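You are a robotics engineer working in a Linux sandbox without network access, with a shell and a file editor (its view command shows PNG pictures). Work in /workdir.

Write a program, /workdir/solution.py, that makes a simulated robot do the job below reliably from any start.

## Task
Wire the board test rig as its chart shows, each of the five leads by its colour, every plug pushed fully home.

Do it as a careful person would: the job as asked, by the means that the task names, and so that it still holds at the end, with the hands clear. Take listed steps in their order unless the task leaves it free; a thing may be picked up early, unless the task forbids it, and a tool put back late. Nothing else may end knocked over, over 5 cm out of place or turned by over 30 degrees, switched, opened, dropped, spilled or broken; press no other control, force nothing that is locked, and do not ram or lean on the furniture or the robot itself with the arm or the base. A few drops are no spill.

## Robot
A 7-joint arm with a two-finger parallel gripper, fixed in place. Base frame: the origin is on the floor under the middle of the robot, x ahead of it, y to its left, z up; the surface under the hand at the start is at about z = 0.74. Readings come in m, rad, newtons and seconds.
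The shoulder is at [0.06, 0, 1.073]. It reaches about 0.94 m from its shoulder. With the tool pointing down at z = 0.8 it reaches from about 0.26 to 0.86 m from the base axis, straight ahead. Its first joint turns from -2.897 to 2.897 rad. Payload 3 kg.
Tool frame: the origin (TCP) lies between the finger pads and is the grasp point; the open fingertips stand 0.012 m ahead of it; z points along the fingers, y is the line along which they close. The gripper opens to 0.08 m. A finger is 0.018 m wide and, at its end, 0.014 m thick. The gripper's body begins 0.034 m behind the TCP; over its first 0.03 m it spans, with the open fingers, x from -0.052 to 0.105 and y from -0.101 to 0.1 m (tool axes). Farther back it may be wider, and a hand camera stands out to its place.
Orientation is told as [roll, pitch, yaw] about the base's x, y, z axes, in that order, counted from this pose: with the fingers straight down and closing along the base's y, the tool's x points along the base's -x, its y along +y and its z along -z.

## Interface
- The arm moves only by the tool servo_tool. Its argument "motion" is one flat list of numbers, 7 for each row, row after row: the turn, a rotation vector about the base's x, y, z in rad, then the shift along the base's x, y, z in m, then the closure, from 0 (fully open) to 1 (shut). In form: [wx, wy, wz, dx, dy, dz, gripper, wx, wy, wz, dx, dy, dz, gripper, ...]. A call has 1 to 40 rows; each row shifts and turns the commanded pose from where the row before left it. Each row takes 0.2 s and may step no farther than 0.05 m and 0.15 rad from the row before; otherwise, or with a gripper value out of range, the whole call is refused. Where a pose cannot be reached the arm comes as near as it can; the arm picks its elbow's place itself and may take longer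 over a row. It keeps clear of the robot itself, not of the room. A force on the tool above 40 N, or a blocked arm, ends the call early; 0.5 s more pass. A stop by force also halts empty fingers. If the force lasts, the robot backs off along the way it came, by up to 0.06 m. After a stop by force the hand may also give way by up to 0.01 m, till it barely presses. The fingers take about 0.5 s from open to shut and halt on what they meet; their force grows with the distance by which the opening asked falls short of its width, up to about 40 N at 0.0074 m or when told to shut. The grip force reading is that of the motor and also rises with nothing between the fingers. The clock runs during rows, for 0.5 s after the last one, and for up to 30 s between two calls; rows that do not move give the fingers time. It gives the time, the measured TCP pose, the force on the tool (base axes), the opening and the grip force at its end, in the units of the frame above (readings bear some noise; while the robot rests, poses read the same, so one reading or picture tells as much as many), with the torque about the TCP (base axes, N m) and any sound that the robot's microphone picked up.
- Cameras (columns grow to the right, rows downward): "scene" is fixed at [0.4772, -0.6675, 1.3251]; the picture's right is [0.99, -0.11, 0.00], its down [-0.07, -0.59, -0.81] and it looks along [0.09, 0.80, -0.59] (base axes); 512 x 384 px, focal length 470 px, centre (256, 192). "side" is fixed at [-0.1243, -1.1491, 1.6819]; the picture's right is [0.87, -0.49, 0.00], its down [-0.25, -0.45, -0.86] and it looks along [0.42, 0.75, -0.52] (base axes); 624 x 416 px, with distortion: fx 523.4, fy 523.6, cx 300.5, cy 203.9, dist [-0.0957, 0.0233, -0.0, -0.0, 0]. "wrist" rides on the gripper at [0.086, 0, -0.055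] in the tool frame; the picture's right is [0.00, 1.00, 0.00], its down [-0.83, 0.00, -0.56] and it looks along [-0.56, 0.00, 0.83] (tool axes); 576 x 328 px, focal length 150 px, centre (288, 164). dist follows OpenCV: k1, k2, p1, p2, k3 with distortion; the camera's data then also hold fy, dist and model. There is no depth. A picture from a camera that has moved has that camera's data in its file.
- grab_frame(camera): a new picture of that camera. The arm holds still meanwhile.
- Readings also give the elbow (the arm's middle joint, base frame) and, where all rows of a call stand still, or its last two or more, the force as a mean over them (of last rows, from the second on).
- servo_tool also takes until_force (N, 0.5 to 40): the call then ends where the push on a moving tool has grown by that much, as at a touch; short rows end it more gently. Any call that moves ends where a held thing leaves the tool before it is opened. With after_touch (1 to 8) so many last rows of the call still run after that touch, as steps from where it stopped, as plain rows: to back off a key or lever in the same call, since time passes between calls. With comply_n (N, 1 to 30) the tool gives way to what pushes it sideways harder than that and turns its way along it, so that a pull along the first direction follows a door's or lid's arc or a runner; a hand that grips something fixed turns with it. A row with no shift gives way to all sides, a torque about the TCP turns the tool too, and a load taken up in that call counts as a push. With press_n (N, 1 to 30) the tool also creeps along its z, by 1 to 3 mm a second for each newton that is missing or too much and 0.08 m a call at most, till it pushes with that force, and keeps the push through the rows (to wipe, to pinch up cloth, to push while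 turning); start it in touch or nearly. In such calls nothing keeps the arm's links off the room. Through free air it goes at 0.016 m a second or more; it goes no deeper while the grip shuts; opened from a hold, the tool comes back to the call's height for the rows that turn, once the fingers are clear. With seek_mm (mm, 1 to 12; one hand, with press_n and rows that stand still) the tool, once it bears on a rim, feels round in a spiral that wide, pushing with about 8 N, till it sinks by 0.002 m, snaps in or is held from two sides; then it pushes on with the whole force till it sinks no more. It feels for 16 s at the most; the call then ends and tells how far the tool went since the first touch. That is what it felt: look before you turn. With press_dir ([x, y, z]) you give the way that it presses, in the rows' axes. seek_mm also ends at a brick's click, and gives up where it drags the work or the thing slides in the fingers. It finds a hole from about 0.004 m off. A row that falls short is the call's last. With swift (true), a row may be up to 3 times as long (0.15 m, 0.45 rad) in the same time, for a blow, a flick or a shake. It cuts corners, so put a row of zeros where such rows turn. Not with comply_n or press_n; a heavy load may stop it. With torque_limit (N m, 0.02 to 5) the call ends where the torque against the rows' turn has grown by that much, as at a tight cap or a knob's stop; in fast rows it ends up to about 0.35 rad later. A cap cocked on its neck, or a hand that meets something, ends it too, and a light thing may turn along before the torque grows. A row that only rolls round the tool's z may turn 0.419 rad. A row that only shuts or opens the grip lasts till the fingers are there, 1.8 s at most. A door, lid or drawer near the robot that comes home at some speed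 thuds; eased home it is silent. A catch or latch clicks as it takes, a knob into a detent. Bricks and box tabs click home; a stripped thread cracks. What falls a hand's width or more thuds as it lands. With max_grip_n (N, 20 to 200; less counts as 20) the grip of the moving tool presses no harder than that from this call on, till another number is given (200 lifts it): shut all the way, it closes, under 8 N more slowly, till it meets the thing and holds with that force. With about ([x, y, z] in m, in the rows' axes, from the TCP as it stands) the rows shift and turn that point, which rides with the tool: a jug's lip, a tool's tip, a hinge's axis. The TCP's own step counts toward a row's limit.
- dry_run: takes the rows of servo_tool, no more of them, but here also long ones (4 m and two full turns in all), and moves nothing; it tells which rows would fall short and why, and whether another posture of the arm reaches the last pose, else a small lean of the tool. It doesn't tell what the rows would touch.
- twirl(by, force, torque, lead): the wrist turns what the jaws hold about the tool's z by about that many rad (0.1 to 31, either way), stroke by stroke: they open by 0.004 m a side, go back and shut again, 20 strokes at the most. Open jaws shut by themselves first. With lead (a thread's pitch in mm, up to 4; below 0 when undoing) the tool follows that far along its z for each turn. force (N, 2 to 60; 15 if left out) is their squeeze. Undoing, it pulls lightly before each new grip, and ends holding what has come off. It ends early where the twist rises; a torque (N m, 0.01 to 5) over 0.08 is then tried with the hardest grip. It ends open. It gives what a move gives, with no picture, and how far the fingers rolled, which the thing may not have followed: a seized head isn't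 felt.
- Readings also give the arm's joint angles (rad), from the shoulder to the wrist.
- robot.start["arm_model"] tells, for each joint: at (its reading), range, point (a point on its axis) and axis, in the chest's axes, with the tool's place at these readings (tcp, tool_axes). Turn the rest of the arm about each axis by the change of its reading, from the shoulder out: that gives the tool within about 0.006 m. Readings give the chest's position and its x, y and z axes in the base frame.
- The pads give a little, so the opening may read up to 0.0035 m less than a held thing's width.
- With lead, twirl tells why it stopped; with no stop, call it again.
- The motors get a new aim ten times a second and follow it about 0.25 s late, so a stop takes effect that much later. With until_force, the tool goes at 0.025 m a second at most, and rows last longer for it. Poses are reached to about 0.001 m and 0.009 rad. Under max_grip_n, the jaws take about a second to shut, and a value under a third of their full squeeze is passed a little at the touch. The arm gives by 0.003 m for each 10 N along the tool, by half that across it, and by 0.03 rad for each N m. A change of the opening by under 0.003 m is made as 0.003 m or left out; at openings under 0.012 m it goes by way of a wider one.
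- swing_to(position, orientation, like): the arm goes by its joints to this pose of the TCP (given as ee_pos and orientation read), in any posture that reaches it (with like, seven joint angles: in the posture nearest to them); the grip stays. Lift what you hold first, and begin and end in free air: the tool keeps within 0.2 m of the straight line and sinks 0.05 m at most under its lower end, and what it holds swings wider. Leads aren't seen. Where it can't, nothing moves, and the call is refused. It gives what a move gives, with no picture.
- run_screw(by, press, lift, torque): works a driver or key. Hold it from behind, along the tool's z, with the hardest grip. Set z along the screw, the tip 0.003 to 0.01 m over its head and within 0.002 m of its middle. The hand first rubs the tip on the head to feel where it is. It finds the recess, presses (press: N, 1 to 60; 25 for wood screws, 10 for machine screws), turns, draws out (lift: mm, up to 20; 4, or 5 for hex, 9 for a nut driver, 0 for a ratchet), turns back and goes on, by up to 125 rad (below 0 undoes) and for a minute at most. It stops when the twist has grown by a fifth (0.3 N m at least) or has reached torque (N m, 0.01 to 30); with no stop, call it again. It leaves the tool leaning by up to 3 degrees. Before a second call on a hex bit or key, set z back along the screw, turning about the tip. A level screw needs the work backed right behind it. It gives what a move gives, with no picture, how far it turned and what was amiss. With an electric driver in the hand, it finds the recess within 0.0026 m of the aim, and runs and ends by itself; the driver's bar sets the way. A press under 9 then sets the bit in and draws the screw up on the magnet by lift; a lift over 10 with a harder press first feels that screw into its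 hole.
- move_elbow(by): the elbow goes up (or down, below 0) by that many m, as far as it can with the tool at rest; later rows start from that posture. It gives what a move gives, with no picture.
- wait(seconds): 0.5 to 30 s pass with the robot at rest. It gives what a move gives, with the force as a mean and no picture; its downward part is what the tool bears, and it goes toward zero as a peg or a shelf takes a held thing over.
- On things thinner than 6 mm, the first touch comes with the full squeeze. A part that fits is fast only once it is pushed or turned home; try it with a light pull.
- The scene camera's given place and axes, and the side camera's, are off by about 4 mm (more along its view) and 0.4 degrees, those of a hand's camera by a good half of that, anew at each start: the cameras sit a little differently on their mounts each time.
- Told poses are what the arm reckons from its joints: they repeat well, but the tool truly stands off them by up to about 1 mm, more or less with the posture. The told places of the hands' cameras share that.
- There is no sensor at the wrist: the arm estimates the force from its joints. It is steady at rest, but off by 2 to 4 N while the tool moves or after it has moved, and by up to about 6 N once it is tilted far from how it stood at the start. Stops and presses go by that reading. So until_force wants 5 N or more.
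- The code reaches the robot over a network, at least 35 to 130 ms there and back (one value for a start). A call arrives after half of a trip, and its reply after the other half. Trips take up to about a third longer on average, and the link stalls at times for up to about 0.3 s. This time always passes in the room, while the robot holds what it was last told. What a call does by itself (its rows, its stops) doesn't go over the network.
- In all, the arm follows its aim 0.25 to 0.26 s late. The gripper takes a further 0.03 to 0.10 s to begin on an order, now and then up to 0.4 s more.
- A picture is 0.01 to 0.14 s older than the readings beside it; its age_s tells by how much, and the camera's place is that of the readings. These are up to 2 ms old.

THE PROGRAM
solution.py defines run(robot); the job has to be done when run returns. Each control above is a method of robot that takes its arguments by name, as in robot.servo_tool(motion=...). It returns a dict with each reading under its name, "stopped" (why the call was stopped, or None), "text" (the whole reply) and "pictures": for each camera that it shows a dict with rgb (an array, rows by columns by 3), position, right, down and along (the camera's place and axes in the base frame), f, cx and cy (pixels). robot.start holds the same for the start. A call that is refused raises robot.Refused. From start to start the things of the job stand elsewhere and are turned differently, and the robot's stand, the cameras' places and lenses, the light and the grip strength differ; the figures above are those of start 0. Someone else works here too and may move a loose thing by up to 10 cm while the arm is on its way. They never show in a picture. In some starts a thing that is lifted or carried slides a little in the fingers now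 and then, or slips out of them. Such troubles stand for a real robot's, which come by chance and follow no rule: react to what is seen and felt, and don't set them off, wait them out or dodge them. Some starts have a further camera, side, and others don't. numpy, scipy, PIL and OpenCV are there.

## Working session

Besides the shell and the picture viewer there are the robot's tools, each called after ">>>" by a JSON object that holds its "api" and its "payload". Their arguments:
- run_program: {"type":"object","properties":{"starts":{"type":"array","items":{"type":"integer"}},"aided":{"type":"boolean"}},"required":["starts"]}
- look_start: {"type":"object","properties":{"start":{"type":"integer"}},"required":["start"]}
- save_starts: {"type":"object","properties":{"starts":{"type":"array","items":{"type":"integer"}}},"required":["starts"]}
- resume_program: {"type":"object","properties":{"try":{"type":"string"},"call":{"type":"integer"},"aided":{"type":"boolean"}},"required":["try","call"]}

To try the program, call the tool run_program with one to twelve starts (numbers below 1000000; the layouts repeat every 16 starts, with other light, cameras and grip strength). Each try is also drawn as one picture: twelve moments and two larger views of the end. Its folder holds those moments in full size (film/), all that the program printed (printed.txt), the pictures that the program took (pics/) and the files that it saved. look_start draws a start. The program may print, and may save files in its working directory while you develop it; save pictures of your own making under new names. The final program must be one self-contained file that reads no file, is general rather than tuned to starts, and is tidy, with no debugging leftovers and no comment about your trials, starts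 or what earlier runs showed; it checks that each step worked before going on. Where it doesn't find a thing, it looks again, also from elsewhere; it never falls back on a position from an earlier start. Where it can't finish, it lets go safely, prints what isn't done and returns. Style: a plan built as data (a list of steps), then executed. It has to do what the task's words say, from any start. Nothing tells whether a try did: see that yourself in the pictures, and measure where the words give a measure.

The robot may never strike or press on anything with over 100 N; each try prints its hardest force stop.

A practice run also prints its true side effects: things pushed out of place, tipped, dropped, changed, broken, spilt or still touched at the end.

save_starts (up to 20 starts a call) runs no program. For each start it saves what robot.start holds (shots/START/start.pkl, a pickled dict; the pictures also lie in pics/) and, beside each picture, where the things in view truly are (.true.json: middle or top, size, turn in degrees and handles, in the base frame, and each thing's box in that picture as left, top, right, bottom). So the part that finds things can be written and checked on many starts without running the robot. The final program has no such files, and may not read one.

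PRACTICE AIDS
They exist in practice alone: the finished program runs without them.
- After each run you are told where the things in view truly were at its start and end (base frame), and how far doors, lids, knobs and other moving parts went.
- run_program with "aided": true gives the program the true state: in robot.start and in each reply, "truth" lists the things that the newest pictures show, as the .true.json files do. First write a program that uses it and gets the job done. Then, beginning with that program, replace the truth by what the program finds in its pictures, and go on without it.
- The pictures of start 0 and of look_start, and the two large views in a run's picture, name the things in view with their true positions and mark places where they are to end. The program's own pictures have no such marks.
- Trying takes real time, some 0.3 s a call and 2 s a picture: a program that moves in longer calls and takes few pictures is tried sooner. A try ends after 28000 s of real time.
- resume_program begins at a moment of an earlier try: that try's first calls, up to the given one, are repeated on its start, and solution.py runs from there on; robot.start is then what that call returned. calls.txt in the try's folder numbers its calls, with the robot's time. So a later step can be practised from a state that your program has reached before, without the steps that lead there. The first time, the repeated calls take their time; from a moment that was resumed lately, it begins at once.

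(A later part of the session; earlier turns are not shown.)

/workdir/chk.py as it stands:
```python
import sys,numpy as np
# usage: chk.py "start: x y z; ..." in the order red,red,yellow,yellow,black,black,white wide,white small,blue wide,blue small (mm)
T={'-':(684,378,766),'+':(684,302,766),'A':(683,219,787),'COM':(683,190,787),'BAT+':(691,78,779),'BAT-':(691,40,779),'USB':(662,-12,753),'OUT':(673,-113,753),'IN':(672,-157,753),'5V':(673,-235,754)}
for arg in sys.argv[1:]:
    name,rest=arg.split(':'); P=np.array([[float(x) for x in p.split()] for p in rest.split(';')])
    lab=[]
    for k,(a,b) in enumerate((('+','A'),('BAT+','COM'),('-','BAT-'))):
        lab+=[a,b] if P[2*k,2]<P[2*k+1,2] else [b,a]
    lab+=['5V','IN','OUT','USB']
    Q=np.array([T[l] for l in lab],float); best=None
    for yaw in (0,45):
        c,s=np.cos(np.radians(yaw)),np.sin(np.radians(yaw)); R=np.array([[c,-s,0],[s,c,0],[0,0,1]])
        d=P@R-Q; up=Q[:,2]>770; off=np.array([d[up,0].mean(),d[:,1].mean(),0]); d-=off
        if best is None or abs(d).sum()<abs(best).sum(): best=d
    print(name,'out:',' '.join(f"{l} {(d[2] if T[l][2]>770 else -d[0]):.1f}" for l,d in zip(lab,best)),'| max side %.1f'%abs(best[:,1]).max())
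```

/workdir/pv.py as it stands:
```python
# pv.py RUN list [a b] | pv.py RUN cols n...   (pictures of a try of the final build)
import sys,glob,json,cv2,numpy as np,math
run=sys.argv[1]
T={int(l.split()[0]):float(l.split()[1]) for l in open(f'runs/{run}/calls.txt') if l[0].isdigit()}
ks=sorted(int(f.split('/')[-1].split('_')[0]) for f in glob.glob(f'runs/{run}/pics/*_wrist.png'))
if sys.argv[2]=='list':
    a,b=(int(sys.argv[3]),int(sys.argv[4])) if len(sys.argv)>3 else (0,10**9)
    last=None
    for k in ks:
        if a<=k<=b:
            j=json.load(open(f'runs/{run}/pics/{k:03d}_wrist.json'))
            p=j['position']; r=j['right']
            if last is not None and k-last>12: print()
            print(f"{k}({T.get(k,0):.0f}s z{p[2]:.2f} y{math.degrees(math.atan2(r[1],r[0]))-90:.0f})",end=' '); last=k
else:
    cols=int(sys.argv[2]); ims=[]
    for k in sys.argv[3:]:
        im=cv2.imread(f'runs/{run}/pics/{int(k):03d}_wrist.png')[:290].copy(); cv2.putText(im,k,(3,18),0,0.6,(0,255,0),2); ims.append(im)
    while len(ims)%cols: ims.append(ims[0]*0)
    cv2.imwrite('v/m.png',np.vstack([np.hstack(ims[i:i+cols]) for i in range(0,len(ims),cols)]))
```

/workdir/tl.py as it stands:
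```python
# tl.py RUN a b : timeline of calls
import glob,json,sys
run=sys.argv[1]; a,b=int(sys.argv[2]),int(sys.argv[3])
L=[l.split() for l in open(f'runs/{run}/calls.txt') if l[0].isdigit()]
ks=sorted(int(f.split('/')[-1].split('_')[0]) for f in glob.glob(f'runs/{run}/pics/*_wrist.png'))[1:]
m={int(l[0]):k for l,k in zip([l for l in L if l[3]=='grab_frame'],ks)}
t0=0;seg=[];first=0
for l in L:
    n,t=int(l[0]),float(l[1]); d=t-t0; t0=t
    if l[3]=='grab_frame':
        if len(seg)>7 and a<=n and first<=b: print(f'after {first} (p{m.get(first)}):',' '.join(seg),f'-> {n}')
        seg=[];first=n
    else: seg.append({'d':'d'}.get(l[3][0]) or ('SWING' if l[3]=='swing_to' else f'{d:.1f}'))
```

```bash
cd /workdir && python3 pv.py 061_start215 3 1338 1342 1346 1364 1368 1386 1390 1411 1415 1419 1423 1431 1510 1518 1522 1543 1547 1551 && python3 tl.py 061_start215 1340 1600
```

```text
after 1328 (p1390): d 6.8 3.4 1.2 0.8 1.8 0.9 0.8 0.8 0.8 0.8 0.8 0.8 1.4 1.5 1.4 d 8.0 0.9 -> 1348
after 1378 (p1441): 1.0 1.2 0.8 0.8 2.7 0.8 0.8 0.8 1.2 d 19.8 3.4 1.0 0.8 0.8 0.8 0.8 0.8 0.9 0.8 0.8 0.8 1.0 0.8 0.8 0.8 0.9 0.8 0.8 0.8 0.8 0.8 0.8 0.8 0.8 1.9 0.8 1.5 0.8 0.8 0.8 0.8 0.8 0.8 0.8 1.9 1.4 1.4 d 3.8 0.8 -> 1430
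after 1462 (p1526): d 2.6 3.4 1.2 0.8 1.4 1.4 d 2.2 d 4.1 SWING d 4.0 0.9 -> 1478
after 1498 (p1563): d 3.0 3.4 1.2 0.9 1.6 0.8 0.8 0.8 0.8 0.8 0.9 1.2 1.4 1.4 d 3.4 3.4 1.2 0.8 6.0 0.8 0.8 0.8 0.8 0.9 0.8 0.8 1.9 1.4 1.4 d 4.2 0.9 -> 1533
after 1562 (p1628): 1.1 1.2 0.8 0.8 0.9 0.8 1.4 0.8 0.8 0.8 0.8 1.4 d 9.1 d 2.4 2.1 1.6 d 2.3 d 1.9 d 2.2 d 4.9 SWING d 3.9 0.8 -> 1593
```

View /workdir/v/m.png

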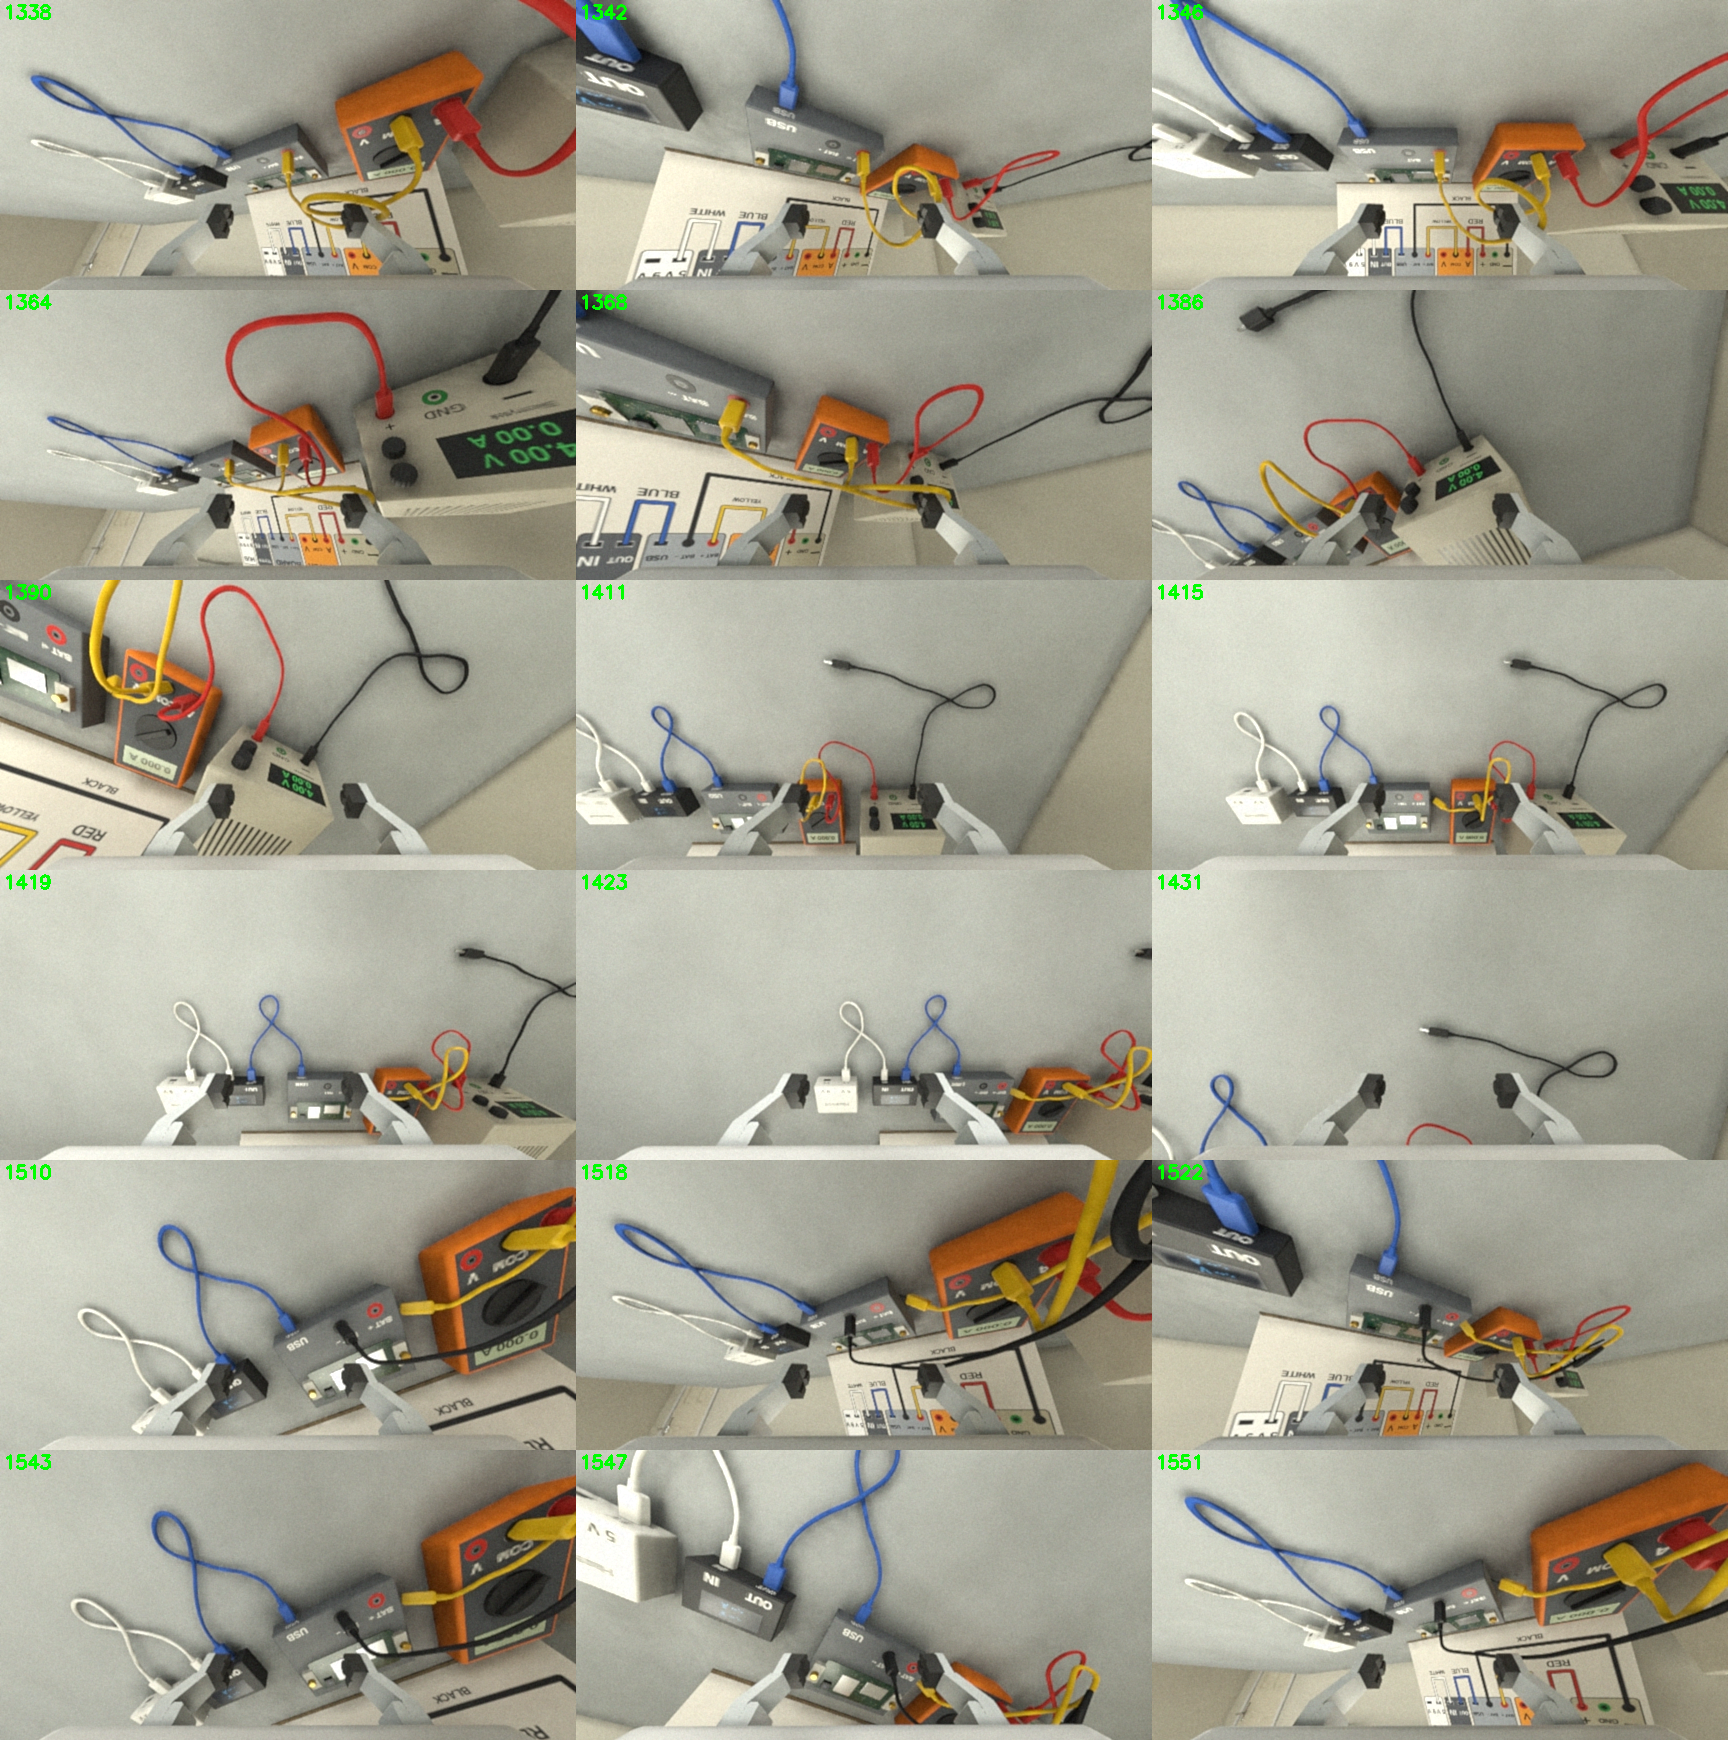

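>>> {"api": "run_program", "payload": {"starts": [218,219,220,221,222,223,224,225]}}

```text
start 218: the program ran to its end; ended at 1702 s after 1376 calls; force stops 0; side effects: none; picture: runs/062_start218/film.png
truly, at the start (base frame, m): red test lead middle [0.248, 0.453, 0.743]; red banana plug middle [0.317, 0.38, 0.746], turned -125.0 degrees; red banana plug middle [0.341, 0.415, 0.746], turned -125.0 degrees; yellow test lead middle [0.469, 0.328, 0.744]; yellow banana plug middle [0.412, 0.418, 0.746], turned 5.0 degrees; yellow banana plug middle [0.454, 0.422, 0.746], turned 5.0 degrees; black test lead middle [0.278, 0.632, 0.742]; black banana plug middle [0.386, 0.525, 0.746], turned -127.0 degrees; black banana plug middle [0.411, 0.558, 0.746], turned -127.0 degrees; white usb lead middle [0.568, 0.225, 0.742]; white wide usb plug middle [0.478, 0.262, 0.744], turned 55.0 degrees; white small usb plug middle [0.503, 0.296, 0.744], turned 55.0 degrees; blue usb lead middle [0.622, 0.324, 0.742]; blue wide usb plug middle [0.525, 0.355, 0.744], turned 61.0 degrees; blue small usb plug middle [0.546, 0.391, 0.744], turned 61.0 degrees
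truly, at the end (base frame, m): red test lead middle [0.334, 0.619, 0.792]; red banana plug middle [0.399, 0.638, 0.787], turned 135.0 degrees; red banana plug middle [0.341, 0.697, 0.766], turned -45.0 degrees; yellow test lead middle [0.485, 0.588, 0.854]; yellow banana plug middle [0.419, 0.617, 0.787], turned -92.0 degrees; yellow banana plug middle [0.504, 0.544, 0.779], turned 134.0 degrees; black test lead middle [0.383, 0.595, 0.775]; black banana plug middle [0.531, 0.517, 0.779], turned 135.0 degrees; black banana plug middle [0.287, 0.751, 0.766], turned -45.0 degrees; white usb lead middle [0.624, 0.275, 0.747]; white wide usb plug middle [0.713, 0.309, 0.754], turned -45.0 degrees; white small usb plug middle [0.657, 0.364, 0.753], turned -45.0 degrees; blue usb lead middle [0.539, 0.358, 0.746]; blue wide usb plug middle [0.626, 0.396, 0.753], turned -45.0 degrees; blue small usb plug middle [0.548, 0.459, 0.753], turned -44.0 degrees
Trouble in step ('connect', 'yellow', 1, 0): the plug did not go in
All ten plugs are home.

start 219: the program ran to its end; ended at 2236 s after 5221 calls; force stops 0; side effects: none; picture: runs/062_start219/film.png
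truly, at the start (base frame, m): red test lead middle [0.327, 0.63, 0.743]; red banana plug middle [0.36, 0.535, 0.746], turned -149.0 degrees; red banana plug middle [0.395, 0.557, 0.746], turned -149.0 degrees; yellow test lead middle [0.538, 0.321, 0.743]; yellow banana plug middle [0.482, 0.41, 0.746], turned 21.0 degrees; yellow banana plug middle [0.521, 0.425, 0.746], turned 21.0 degrees; black test lead middle [0.365, 0.615, 0.745]; black banana plug middle [0.476, 0.515, 0.746], turned -123.0 degrees; black banana plug middle [0.499, 0.55, 0.746], turned -123.0 degrees; white usb lead middle [0.646, 0.198, 0.742]; white wide usb plug middle [0.593, 0.279, 0.744], turned 20.0 degrees; white small usb plug middle [0.633, 0.294, 0.744], turned 20.0 degrees; blue usb lead middle [0.676, 0.302, 0.742]; blue wide usb plug middle [0.599, 0.369, 0.744], turned 37.0 degrees; blue small usb plug middle [0.633, 0.394, 0.744], turned 37.0 degrees
truly, at the end (base frame, m): red test lead middle [0.411, 0.657, 0.823]; red banana plug middle [0.412, 0.697, 0.766], turned -45.0 degrees; red banana plug middle [0.47, 0.638, 0.787], turned 137.0 degrees; yellow test lead middle [0.563, 0.613, 0.842]; yellow banana plug middle [0.49, 0.618, 0.787], turned -89.0 degrees; yellow banana plug middle [0.575, 0.544, 0.779], turned 135.0 degrees; black test lead middle [0.447, 0.581, 0.787]; black banana plug middle [0.358, 0.751, 0.766], turned -45.0 degrees; black banana plug middle [0.602, 0.517, 0.779], turned 135.0 degrees; white usb lead middle [0.7, 0.272, 0.747]; white wide usb plug middle [0.783, 0.309, 0.754], turned -45.0 degrees; white small usb plug middle [0.728, 0.364, 0.753], turned -44.0 degrees; blue usb lead middle [0.614, 0.359, 0.746]; blue wide usb plug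 middle [0.697, 0.396, 0.753], turned -45.0 degrees; blue small usb plug middle [0.618, 0.46, 0.753], turned -45.0 degrees
Trouble in step ('connect', 'black', 0): the fingers did not get down beside the plug
Trouble in step ('connect', 'black', 0): neither plug of the lead was found where the fingers can take it
Trouble in step ('connect', 'black', 0): neither plug of the lead was found where the fingers can take it
Trouble in step ('connect', 'black', 0): neither plug of the lead was found where the fingers can take it
Trouble in step ('connect', 'black', 0): neither plug of the lead was found where the fingers can take it
Trouble in step ('connect', 'black', 0): neither plug of the lead was found where the fingers can take it
All ten plugs are home.

start 220: the program ran to its end; ended at 1709 s after 1359 calls; force stops 1, the hardest at 40 N; side effects: none; picture: runs/062_start220/film.png
truly, at the start (base frame, m): red test lead middle [0.409, 0.25, 0.743]; red banana plug middle [0.386, 0.152, 0.746], turned 179.0 degrees; red banana plug middle [0.428, 0.151, 0.746], turned 179.0 degrees; yellow test lead middle [0.387, -0.031, 0.743]; yellow banana plug middle [0.385, 0.074, 0.746], turned -10.0 degrees; yellow banana plug middle [0.426, 0.067, 0.746], turned -10.0 degrees; black test lead middle [0.619, 0.289, 0.742]; black banana plug middle [0.557, 0.161, 0.746], turned 145.0 degrees; black banana plug middle [0.591, 0.137, 0.746], turned 145.0 degrees; white usb lead middle [0.599, -0.107, 0.742]; white wide usb plug middle [0.588, -0.01, 0.744], turned -6.0 degrees; white small usb plug middle [0.63, -0.015, 0.744], turned -6.0 degrees; blue usb lead middle [0.643, -0.294, 0.742]; blue wide usb plug middle [0.611, -0.197, 0.744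], turned 6.0 degrees; blue small usb plug middle [0.653, -0.193, 0.744], turned 6.0 degrees
truly, at the end (base frame, m): red test lead middle [0.629, 0.246, 0.778]; red banana plug middle [0.683, 0.219, 0.787], turned 94.0 degrees; red banana plug middle [0.684, 0.302, 0.766], turned -90.0 degrees; yellow test lead middle [0.737, 0.138, 0.831]; yellow banana plug middle [0.683, 0.19, 0.787], turned -137.0 degrees; yellow banana plug middle [0.691, 0.078, 0.779], turned 90.0 degrees; black test lead middle [0.645, 0.203, 0.781]; black banana plug middle [0.684, 0.378, 0.766], turned -90.0 degrees; black banana plug middle [0.691, 0.04, 0.779], turned 90.0 degrees; white usb lead middle [0.589, -0.205, 0.747]; white wide usb plug middle [0.673, -0.235, 0.754], turned -90.0 degrees; white small usb plug middle [0.672, -0.157, 0.753], turned -90.0 degrees; blue usb lead middle [0.58, -0.068, 0.747]; blue wide usb plug middle [0.673, -0.113, 0.753], turned -90.0 degrees; blue small usb plug middle [0.662, -0.012, 0.753], turned -90.0 degrees
All ten plugs are home.

start 221: the program ran to its end; ended at 1416 s after 1230 calls; force stops 0; side effects: none; picture: runs/062_start221/film.png
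truly, at the start (base frame, m): red test lead middle [0.235, 0.513, 0.743]; red banana plug middle [0.295, 0.433, 0.746], turned -131.0 degrees; red banana plug middle [0.322, 0.464, 0.746], turned -131.0 degrees; yellow test lead middle [0.464, 0.331, 0.743]; yellow banana plug middle [0.365, 0.365, 0.746], turned 59.0 degrees; yellow banana plug middle [0.386, 0.401, 0.746], turned 59.0 degrees; black test lead middle [0.387, 0.651, 0.742]; black banana plug middle [0.463, 0.534, 0.746], turned -159.0 degrees; black banana plug middle [0.503, 0.549, 0.746], turned -160.0 degrees; white usb lead middle [0.597, 0.248, 0.742]; white wide usb plug middle [0.543, 0.329, 0.744], turned 21.0 degrees; white small usb plug middle [0.582, 0.343, 0.744], turned 21.0 degrees; blue usb lead middle [0.738, 0.279, 0.742]; blue wide usb plug middle [0.648, 0.326, 0.744], turned 50.0 degrees; blue small usb plug middle [0.676, 0.358, 0.744], turned 50.0 degrees
truly, at the end (base frame, m): red test lead middle [0.371, 0.653, 0.789]; red banana plug middle [0.434, 0.673, 0.787], turned 136.0 degrees; red banana plug middle [0.376, 0.732, 0.766], turned -45.0 degrees; yellow test lead middle [0.529, 0.652, 0.835]; yellow banana plug middle [0.455, 0.653, 0.787], turned -91.0 degrees; yellow banana plug middle [0.54, 0.579, 0.779], turned 136.0 degrees; black test lead middle [0.417, 0.62, 0.774]; black banana plug middle [0.567, 0.553, 0.779], turned 135.0 degrees; black banana plug middle [0.322, 0.786, 0.766], turned -45.0 degrees; white usb lead middle [0.662, 0.309, 0.747]; white wide usb plug middle [0.748, 0.345, 0.754], turned -45.0 degrees; white small usb plug middle [0.692, 0.4, 0.753], turned -45.0 degrees; blue usb lead middle [0.579, 0.394, 0.747]; blue wide usb plug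 middle [0.662, 0.431, 0.753], turned -45.0 degrees; blue small usb plug middle [0.583, 0.495, 0.753], turned -45.0 degrees
All ten plugs are home.

start 222: the program ran to its end; ended at 4665 s after 3709 calls; force stops 0; side effects: none; picture: runs/062_start222/film.png
truly, at the start (base frame, m): red test lead middle [0.239, 0.538, 0.743]; red banana plug middle [0.321, 0.481, 0.746], turned -112.0 degrees; red banana plug middle [0.337, 0.52, 0.746], turned -112.0 degrees; yellow test lead middle [0.499, 0.29, 0.743]; yellow banana plug middle [0.395, 0.279, 0.746], turned 85.0 degrees; yellow banana plug middle [0.399, 0.32, 0.746], turned 85.0 degrees; black test lead middle [0.382, 0.531, 0.742]; black banana plug middle [0.491, 0.422, 0.746], turned -110.0 degrees; black banana plug middle [0.506, 0.462, 0.746], turned -110.0 degrees; white usb lead middle [0.643, 0.198, 0.742]; white wide usb plug middle [0.548, 0.216, 0.744], turned 68.0 degrees; white small usb plug middle [0.559, 0.239, 0.744], turned 78.0 degrees; blue usb lead middle [0.732, 0.232, 0.742]; blue wide usb plug middle [0.651, 0.293, 0.744], turned 41.0 degrees; blue small usb plug middle [0.683, 0.321, 0.744], turned 41.0 degrees
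truly, at the end (base frame, m): red test lead middle [0.373, 0.588, 0.776]; red banana plug middle [0.376, 0.662, 0.766], turned -44.0 degrees; red banana plug middle [0.434, 0.602, 0.787], turned 141.0 degrees; yellow test lead middle [0.528, 0.578, 0.842]; yellow banana plug middle [0.455, 0.582, 0.787], turned -90.0 degrees; yellow banana plug middle [0.54, 0.508, 0.779], turned 135.0 degrees; black test lead middle [0.393, 0.588, 0.782]; black banana plug middle [0.566, 0.482, 0.779], turned 135.0 degrees; black banana plug middle [0.322, 0.715, 0.766], turned 135.0 degrees; white usb lead middle [0.659, 0.239, 0.747]; white wide usb plug middle [0.748, 0.274, 0.754], turned -45.0 degrees; white small usb plug middle [0.693, 0.329, 0.753], turned -45.0 degrees; blue usb lead middle [0.565, 0.326, 0.747]; blue wide usb plug middle [0.662, 0.36, 0.753], turned -45.0 degrees; blue small usb plug middle [0.583, 0.425, 0.753], turned -45.0 degrees
Trouble in step ('connect_last', 'black'): neither plug of the lead was found where the fingers can take it
Trouble in step ('connect_last', 'black'): neither plug of the lead was found where the fingers can take it
All ten plugs are home.

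start 223: the program ran to its end; ended at 1937 s after 1566 calls; force stops 1, the hardest at 40 N; side effects: none; picture: runs/062_start223/film.png
truly, at the start (base frame, m): red test lead middle [0.47, 0.152, 0.743]; red banana plug middle [0.436, 0.058, 0.746], turned 173.0 degrees; red banana plug middle [0.478, 0.053, 0.746], turned 173.0 degrees; yellow test lead middle [0.594, -0.206, 0.743]; yellow banana plug middle [0.567, -0.124, 0.746], turned 31.0 degrees; yellow banana plug middle [0.603, -0.102, 0.746], turned 31.0 degrees; black test lead middle [0.617, 0.163, 0.742]; black banana plug middle [0.578, 0.022, 0.746], turned 161.0 degrees; black banana plug middle [0.618, 0.008, 0.746], turned 161.0 degrees; white usb lead middle [0.486, -0.322, 0.742]; white wide usb plug middle [0.493, -0.226, 0.744], turned -17.0 degrees; white small usb plug middle [0.533, -0.238, 0.744], turned -17.0 degrees; blue usb lead middle [0.611, -0.313, 0.742]; blue wide usb plug middle [0.636, -0.215, 0.744], turned -26.0 degrees; blue small usb plug middle [0.673, -0.233, 0.744], turned -26.0 degrees
truly, at the end (base frame, m): red test lead middle [0.63, 0.097, 0.778]; red banana plug middle [0.683, 0.07, 0.788], turned 91.0 degrees; red banana plug middle [0.684, 0.152, 0.766], turned -90.0 degrees; yellow test lead middle [0.68, -0.034, 0.794]; yellow banana plug middle [0.691, -0.072, 0.78], turned 87.0 degrees; yellow banana plug middle [0.683, 0.04, 0.787], turned 135.0 degrees; black test lead middle [0.646, 0.053, 0.779]; black banana plug middle [0.684, 0.228, 0.766], turned -90.0 degrees; black banana plug middle [0.691, -0.11, 0.779], turned 90.0 degrees; white usb lead middle [0.587, -0.351, 0.747]; white wide usb plug middle [0.673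, -0.385, 0.754], turned -90.0 degrees; white small usb plug middle [0.672, -0.307, 0.753], turned -90.0 degrees; blue usb lead middle [0.584, -0.226, 0.747]; blue wide usb plug middle [0.673, -0.263, 0.753], turned -90.0 degrees; blue small usb plug middle [0.662, -0.162, 0.753], turned -90.0 degrees
Trouble in step ('connect', 'yellow', 1, 0): the plug stuck on its way in
All ten plugs are home.

start 224: the program ran to its end; ended at 1472 s after 1182 calls; force stops 0; side effects: none; picture: runs/062_start224/film.png
truly, at the start (base frame, m): red test lead middle [0.512, 0.359, 0.743]; red banana plug middle [0.489, 0.262, 0.746], turned 179.0 degrees; red banana plug middle [0.531, 0.261, 0.746], turned 179.0 degrees; yellow test lead middle [0.467, 0.023, 0.743]; yellow banana plug middle [0.458, 0.128, 0.746], turned -7.0 degrees; yellow banana plug middle [0.5, 0.123, 0.746], turned -7.0 degrees; black test lead middle [0.59, 0.277, 0.742]; black banana plug middle [0.601, 0.125, 0.746], turned -168.0 degrees; black banana plug middle [0.642, 0.134, 0.746], turned -168.0 degrees; white usb lead middle [0.462, -0.226, 0.742]; white wide usb plug middle [0.474, -0.129, 0.744], turned -20.0 degrees; white small usb plug middle [0.514, -0.144, 0.744], turned -20.0 degrees; blue usb lead middle [0.569, -0.185, 0.742]; blue wide usb plug middle [0.583, -0.085, 0.744], turned -20.0 degrees; blue small usb plug middle [0.622, -0.099, 0.744], turned -20.0 degrees
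truly, at the end (base frame, m): red test lead middle [0.622, 0.252, 0.794]; red banana plug middle [0.683, 0.219, 0.787], turned 91.0 degrees; red banana plug middle [0.684, 0.302, 0.766], turned -90.0 degrees; yellow test lead middle [0.733, 0.135, 0.84]; yellow banana plug middle [0.683, 0.19, 0.787], turned -136.0 degrees; yellow banana plug middle [0.691, 0.078, 0.779], turned 90.0 degrees; black test lead middle [0.641, 0.202, 0.779]; black banana plug middle [0.684, 0.378, 0.766], turned 90.0 degrees; black banana plug middle [0.691, 0.04, 0.779], turned -90.0 degrees; white usb lead middle [0.59, -0.209, 0.747]; white wide usb plug middle [0.673, -0.235, 0.754], turned -90.0 degrees; white small usb plug middle [0.672, -0.157, 0.753], turned -90.0 degrees; blue usb lead middle [0.58, -0.067, 0.747]; blue wide usb plug middle [0.673, -0.113, 0.753], turned -90.0 degrees; blue small usb plug middle [0.662, -0.012, 0.753], turned -90.0 degrees
All ten plugs are home.

start 225: the program ran to its end; ended at 1386 s after 1190 calls; force stops 0; side effects: none; picture: runs/062_start225/film.png
truly, at the start (base frame, m): red test lead middle [0.329, 0.381, 0.743]; red banana plug middle [0.338, 0.281, 0.746], turned -162.0 degrees; red banana plug middle [0.378, 0.294, 0.746], turned -162.0 degrees; yellow test lead middle [0.503, 0.206, 0.743]; yellow banana plug middle [0.461, 0.302, 0.746], turned 12.0 degrees; yellow banana plug middle [0.502, 0.311, 0.746], turned 12.0 degrees; black test lead middle [0.377, 0.493, 0.742]; black banana plug middle [0.503, 0.408, 0.746], turned -116.0 degrees; black banana plug middle [0.521, 0.446, 0.746], turned -116.0 degrees; white usb lead middle [0.676, 0.055, 0.742]; white wide usb plug middle [0.631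, 0.141, 0.744], turned 15.0 degrees; white small usb plug middle [0.672, 0.152, 0.744], turned 15.0 degrees; blue usb lead middle [0.747, 0.151, 0.742]; blue wide usb plug middle [0.675, 0.222, 0.744], turned 34.0 degrees; blue small usb plug middle [0.71, 0.245, 0.744], turned 33.0 degrees
truly, at the end (base frame, m): red test lead middle [0.441, 0.512, 0.791]; red banana plug middle [0.505, 0.532, 0.787], turned 135.0 degrees; red banana plug middle [0.447, 0.591, 0.766], turned -45.0 degrees; yellow test lead middle [0.6, 0.51, 0.835]; yellow banana plug middle [0.526, 0.511, 0.787], turned -90.0 degrees; yellow banana plug middle [0.61, 0.438, 0.779], turned 135.0 degrees; black test lead middle [0.484, 0.488, 0.772]; black banana plug middle [0.637, 0.411, 0.779], turned 135.0 degrees; black banana plug middle [0.393, 0.645, 0.766], turned -45.0 degrees; white usb lead middle [0.752, 0.161, 0.746]; white wide usb plug middle [0.819, 0.203, 0.753], turned -45.0 degrees; white small usb plug middle [0.763, 0.258, 0.753], turned -45.0 degrees; blue usb lead middle [0.635, 0.256, 0.747]; blue wide usb plug middle [0.732, 0.29, 0.753], turned -45.0 degrees; blue small usb plug middle [0.654, 0.354, 0.753], turned -45.0 degrees
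Trouble in step ('connect', 'black', 0): the plug stuck on its way in
All ten plugs are home.
```

```bash
cd /workdir && python3 chk.py "218:399 638 787;341 697 766;419 617 787;504 544 779;531 517 779;287 751 766;713 309 754;657 364 753;626 396 753;548 459 753" "219:412 697 766;470 638 787;490 618 787;575 544 779;358 751 766;602 517 779;783 309 754;728 364 753;697 396 753;618 460 753" "220:683 219 787;684 302 766;683 190 787;691 78 779;684 378 766;691 40 779;673 -235 754;672 -157 753;673 -113 753;662 -12 753" "221:434 673 787;376 732 766;455 653 787;540 579 779;567 553 779;322 786 766;748 345 754;692 400 753;662 431 753;583 495 753" "222:376 662 766;434 602 787;455 582 787;540 508 779;566 482 779;322 715 766;748 274 754;693 329 753;662 360 753;583 425 753" "223:683 70 788;684 152 766;691 -72 780;683 40 787;684 228 766;691 -110 779;673 -385 754;672 -307 753;673 -263 753;662 -162 753" "224:683 219 787;684 302 766;683 190 787;691 78 779;684 378 766;691 40 779;673 -235 754;672 -157 753;673 -113 753;662 -12 753" "225:505 532 787;447 591 766;526 511 787;610 438 779;637 411 779;393 645 766;819 203 753;763 258 753;732 290 753;654 354 753"; python3 pv.py 062_start223 list | cut -c1-200 | tail -22; ls runs/062_start223/film
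```

```text
218 out: A 0.0 + 0.0 COM 0.0 BAT+ 0.0 BAT- 0.0 - 0.0 5V 0.3 IN 0.0 OUT 0.3 USB -0.1 | max side 0.8
219 out: + 0.2 A 0.0 COM 0.0 BAT+ 0.0 - 0.2 BAT- 0.0 5V 1.2 IN 0.2 OUT 0.5 USB 0.1 | max side 0.6
220 out: A 0.0 + -0.0 COM 0.0 BAT+ 0.0 - -0.0 BAT- 0.0 5V -0.0 IN -0.0 OUT -0.0 USB -0.0 | max side 0.0
221 out: A 0.0 + 0.9 COM 0.0 BAT+ 0.0 BAT- 0.0 - 0.9 5V 0.5 IN 0.2 OUT 0.5 USB 0.1 | max side 0.6
222 out: + 0.0 A 0.0 COM 0.0 BAT+ 0.0 BAT- 0.0 - 0.7 5V 0.3 IN -0.7 OUT 0.3 USB -0.8 | max side 0.7
223 out: A 1.0 + -0.0 BAT+ 1.0 COM 0.0 - -0.0 BAT- 0.0 5V -0.0 IN -0.0 OUT -0.0 USB -0.0 | max side 0.9
224 out: A 0.0 + -0.0 COM 0.0 BAT+ 0.0 - -0.0 BAT- 0.0 5V -0.0 IN -0.0 OUT -0.0 USB -0.0 | max side 0.0
225 out: A 0.0 + 0.2 COM 0.0 BAT+ 0.0 BAT- 0.0 - 0.2 5V 0.5 IN 0.2 OUT 0.5 USB -0.6 | max side 0.6
0(0s z1.12 y0) 3(3s z1.16 y20) 8(7s z1.04 y-0) 12(11s z1.04 y-0) 17(20s z0.85 y-22) 21(25s z0.85 y22) 26(29s z0.89 y-22) 30(36s z0.89 y22) 35(44s z0.93 y-210) 40(47s z0.86 y0) 44(51s z0.88 y-22) 49(64
150(186s z1.00 y0) 154(190s z1.00 y0) 158(196s z1.00 y0) 163(200s z1.00 y0) 168(205s z0.92 y-45) 172(210s z0.94 y0) 176(214s z0.92 y45) 181(220s z0.92 y-45) 185(231s z0.97 y-0) 189(235s z0.92 y45) 196
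241(296s z1.00 y-0) 245(299s z1.00 y-0) 249(304s z1.00 y-0) 253(307s z1.00 y-0) 258(321s z0.92 y-45) 262(328s z0.97 y-0) 266(332s z0.92 y45) 272(336s z0.85 y74) 
296(369s z1.00 y-0) 300(372s z1.00 y0) 304(376s z1.00 y0) 308(382s z1.00 y0) 313(391s z0.92 y-45) 317(395s z0.94 y-0) 321(397s z0.92 y45) 329(406s z1.00 y1) 333(411s z1.00 y1) 337(422s z1.00 y1) 341(4
406(500s z1.00 y0) 410(504s z1.00 y0) 414(519s z1.00 y0) 418(522s z1.00 y0) 423(526s z0.92 y-45) 427(530s z0.94 y-0) 431(534s z0.92 y45) 437(540s z0.90 y68) 
489(600s z0.88 y-30) 493(605s z0.87 y30) 498(621s z1.00 y0) 502(625s z1.00 y0) 506(630s z1.00 y0) 510(634s z1.00 y0) 514(637s z0.92 y-45) 518(644s z0.95 y0) 522(650s z0.92 y45) 528(658s z0.85 y67) 
549(680s z1.00 y0) 553(684s z1.00 y0) 557(688s z1.00 y0) 561(697s z1.00 y0) 565(700s z0.92 y-45) 569(705s z0.94 y0) 574(714s z0.92 y45) 578(719s z1.00 y0) 582(726s z1.00 y0) 586(730s z1.00 y0) 590(733
628(778s z1.00 y0) 632(783s z1.00 y0) 637(796s z1.00 y0) 641(800s z1.00 y0) 645(803s z0.92 y-45) 649(806s z0.94 y0) 653(809s z0.92 y45) 657(814s z0.92 y-45) 661(817s z0.94 y0) 665(820s z0.92 y45) 672(
721(894s z1.00 y-1) 725(898s z1.00 y-1) 729(901s z1.00 y-1) 733(905s z1.00 y-1) 737(912s z0.93 y-45) 741(916s z1.01 y-1) 746(921s z0.93 y45) 751(926s z0.81 y19) 
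771(954s z1.00 y0) 775(957s z1.00 y0) 779(960s z1.00 y0) 784(964s z1.00 y0) 788(968s z0.92 y-45) 792(971s z0.95 y0) 796(975s z0.92 y45) 802(980s z0.90 y-10) 
873(1080s z1.00 y-0) 877(1084s z1.00 y-0) 881(1088s z1.00 y-0) 885(1092s z1.00 y-0) 889(1097s z0.92 y-45) 893(1102s z0.94 y-0) 897(1105s z0.92 y45) 903(1112s z0.90 y67) 
947(1168s z1.00 y0) 951(1175s z1.00 y0) 955(1180s z1.00 y0) 959(1183s z1.00 y0) 964(1200s z0.92 y-45) 968(1207s z0.94 y-0) 972(1211s z0.92 y45) 976(1214s z1.00 y-0) 980(1218s z1.00 y-0) 984(1229s z1.0
1026(1278s z1.00 y0) 1030(1282s z1.00 y0) 1034(1291s z1.00 y0) 1038(1295s z1.00 y0) 1042(1298s z0.92 y-45) 1046(1301s z0.94 y-0) 1050(1305s z0.92 y45) 1056(1310s z0.82 y52) 
1077(1341s z1.00 y0) 1081(1344s z1.00 y0) 1085(1350s z1.00 y0) 1089(1354s z1.00 y-0) 1093(1358s z0.92 y-45) 1097(1361s z0.94 y-0) 1101(1365s z0.92 y45) 1107(1376s z0.85 y52) 
1147(1426s z1.00 y-0) 1151(1433s z1.00 y-0) 1155(1437s z1.00 y0) 1159(1441s z1.00 y0) 1163(1442s z0.92 y-45) 1168(1448s z0.97 y-0) 1172(1454s z0.92 y45) 
1195(1485s z1.00 y0) 1199(1489s z1.00 y0) 1203(1494s z1.00 y0) 1207(1498s z1.00 y0) 1211(1502s z0.92 y-45) 1215(1505s z0.94 y0) 1219(1515s z0.92 y45) 1225(1519s z0.85 y82) 
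1264(1572s z1.00 y-0) 1268(1576s z1.00 y-0) 1272(1580s z1.00 y-0) 1276(1586s z1.00 y-0) 1280(1590s z0.92 y-45) 1284(1594s z0.94 y-0) 1288(1597s z0.92 y45) 
1311(1623s z1.00 y0) 1315(1626s z1.00 y0) 1319(1630s z1.00 y0) 1323(1634s z1.00 y0) 1327(1639s z0.92 y-45) 1331(1643s z0.94 y-0) 1335(1646s z0.92 y45) 1339(1650s z0.92 y-45) 1343(1660s z0.94 y-0) 1347
1390(1714s z1.00 y0) 1394(1720s z1.00 y0) 1398(1725s z1.00 y0) 1402(1730s z1.00 y0) 1406(1735s z0.92 y-45) 1410(1740s z0.94 y0) 1414(1744s z0.92 y45) 1420(1751s z0.85 y-269) 
1459(1797s z0.91 y-30) 1463(1801s z0.91 y30) 1467(1805s z0.91 y-30) 1471(1806s z0.91 y30) 1475(1812s z0.91 y-30) 1479(1817s z0.91 y30) 1483(1820s z0.86 y-30) 1487(1846s z0.86 y30) 1491(1850s z0.87 y-3
1583(0s z0.91 y-30) 1588(0s z0.91 y30) 1592(0s z0.91 y-30) 1596(0s z0.91 y30) 1600(0s z0.91 y-30) 1604(0s z0.91 y30) 1608(0s z0.86 y-30) 1612(0s z0.86 y30) 1616(0s z0.87 y-30) 1620(0s z0.87 y30) 1624(
00_0s.png
01_64s.png
02_124s.png
03_181s.png
04_292s.png
05_454s.png
06_696s.png
07_904s.png
08_1118s.png
09_1306s.png
10_1607s.png
11_1937s.png
```

```bash
cd /workdir && python3 - <<'E'
import cv2,numpy as np,glob
def last(run,idx):
    ks=sorted(int(f.split('/')[-1].split('_')[0]) for f in glob.glob(f'runs/{run}/pics/*_wrist.png'))
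    return [cv2.resize(cv2.imread(f'runs/{run}/pics/{ks[i]:03d}_wrist.png')[125:200,238:338],None,fx=4,fy=4,interpolation=cv2.INTER_CUBIC) for i in idx]
rows=[np.hstack(last(r,(-6,-5,-4,-3))) for r in ('062_start223','060_start207','061_start216')]
cv2.imwrite('v/m.png',np.vstack(rows))
E
```

```text
(no output)
```

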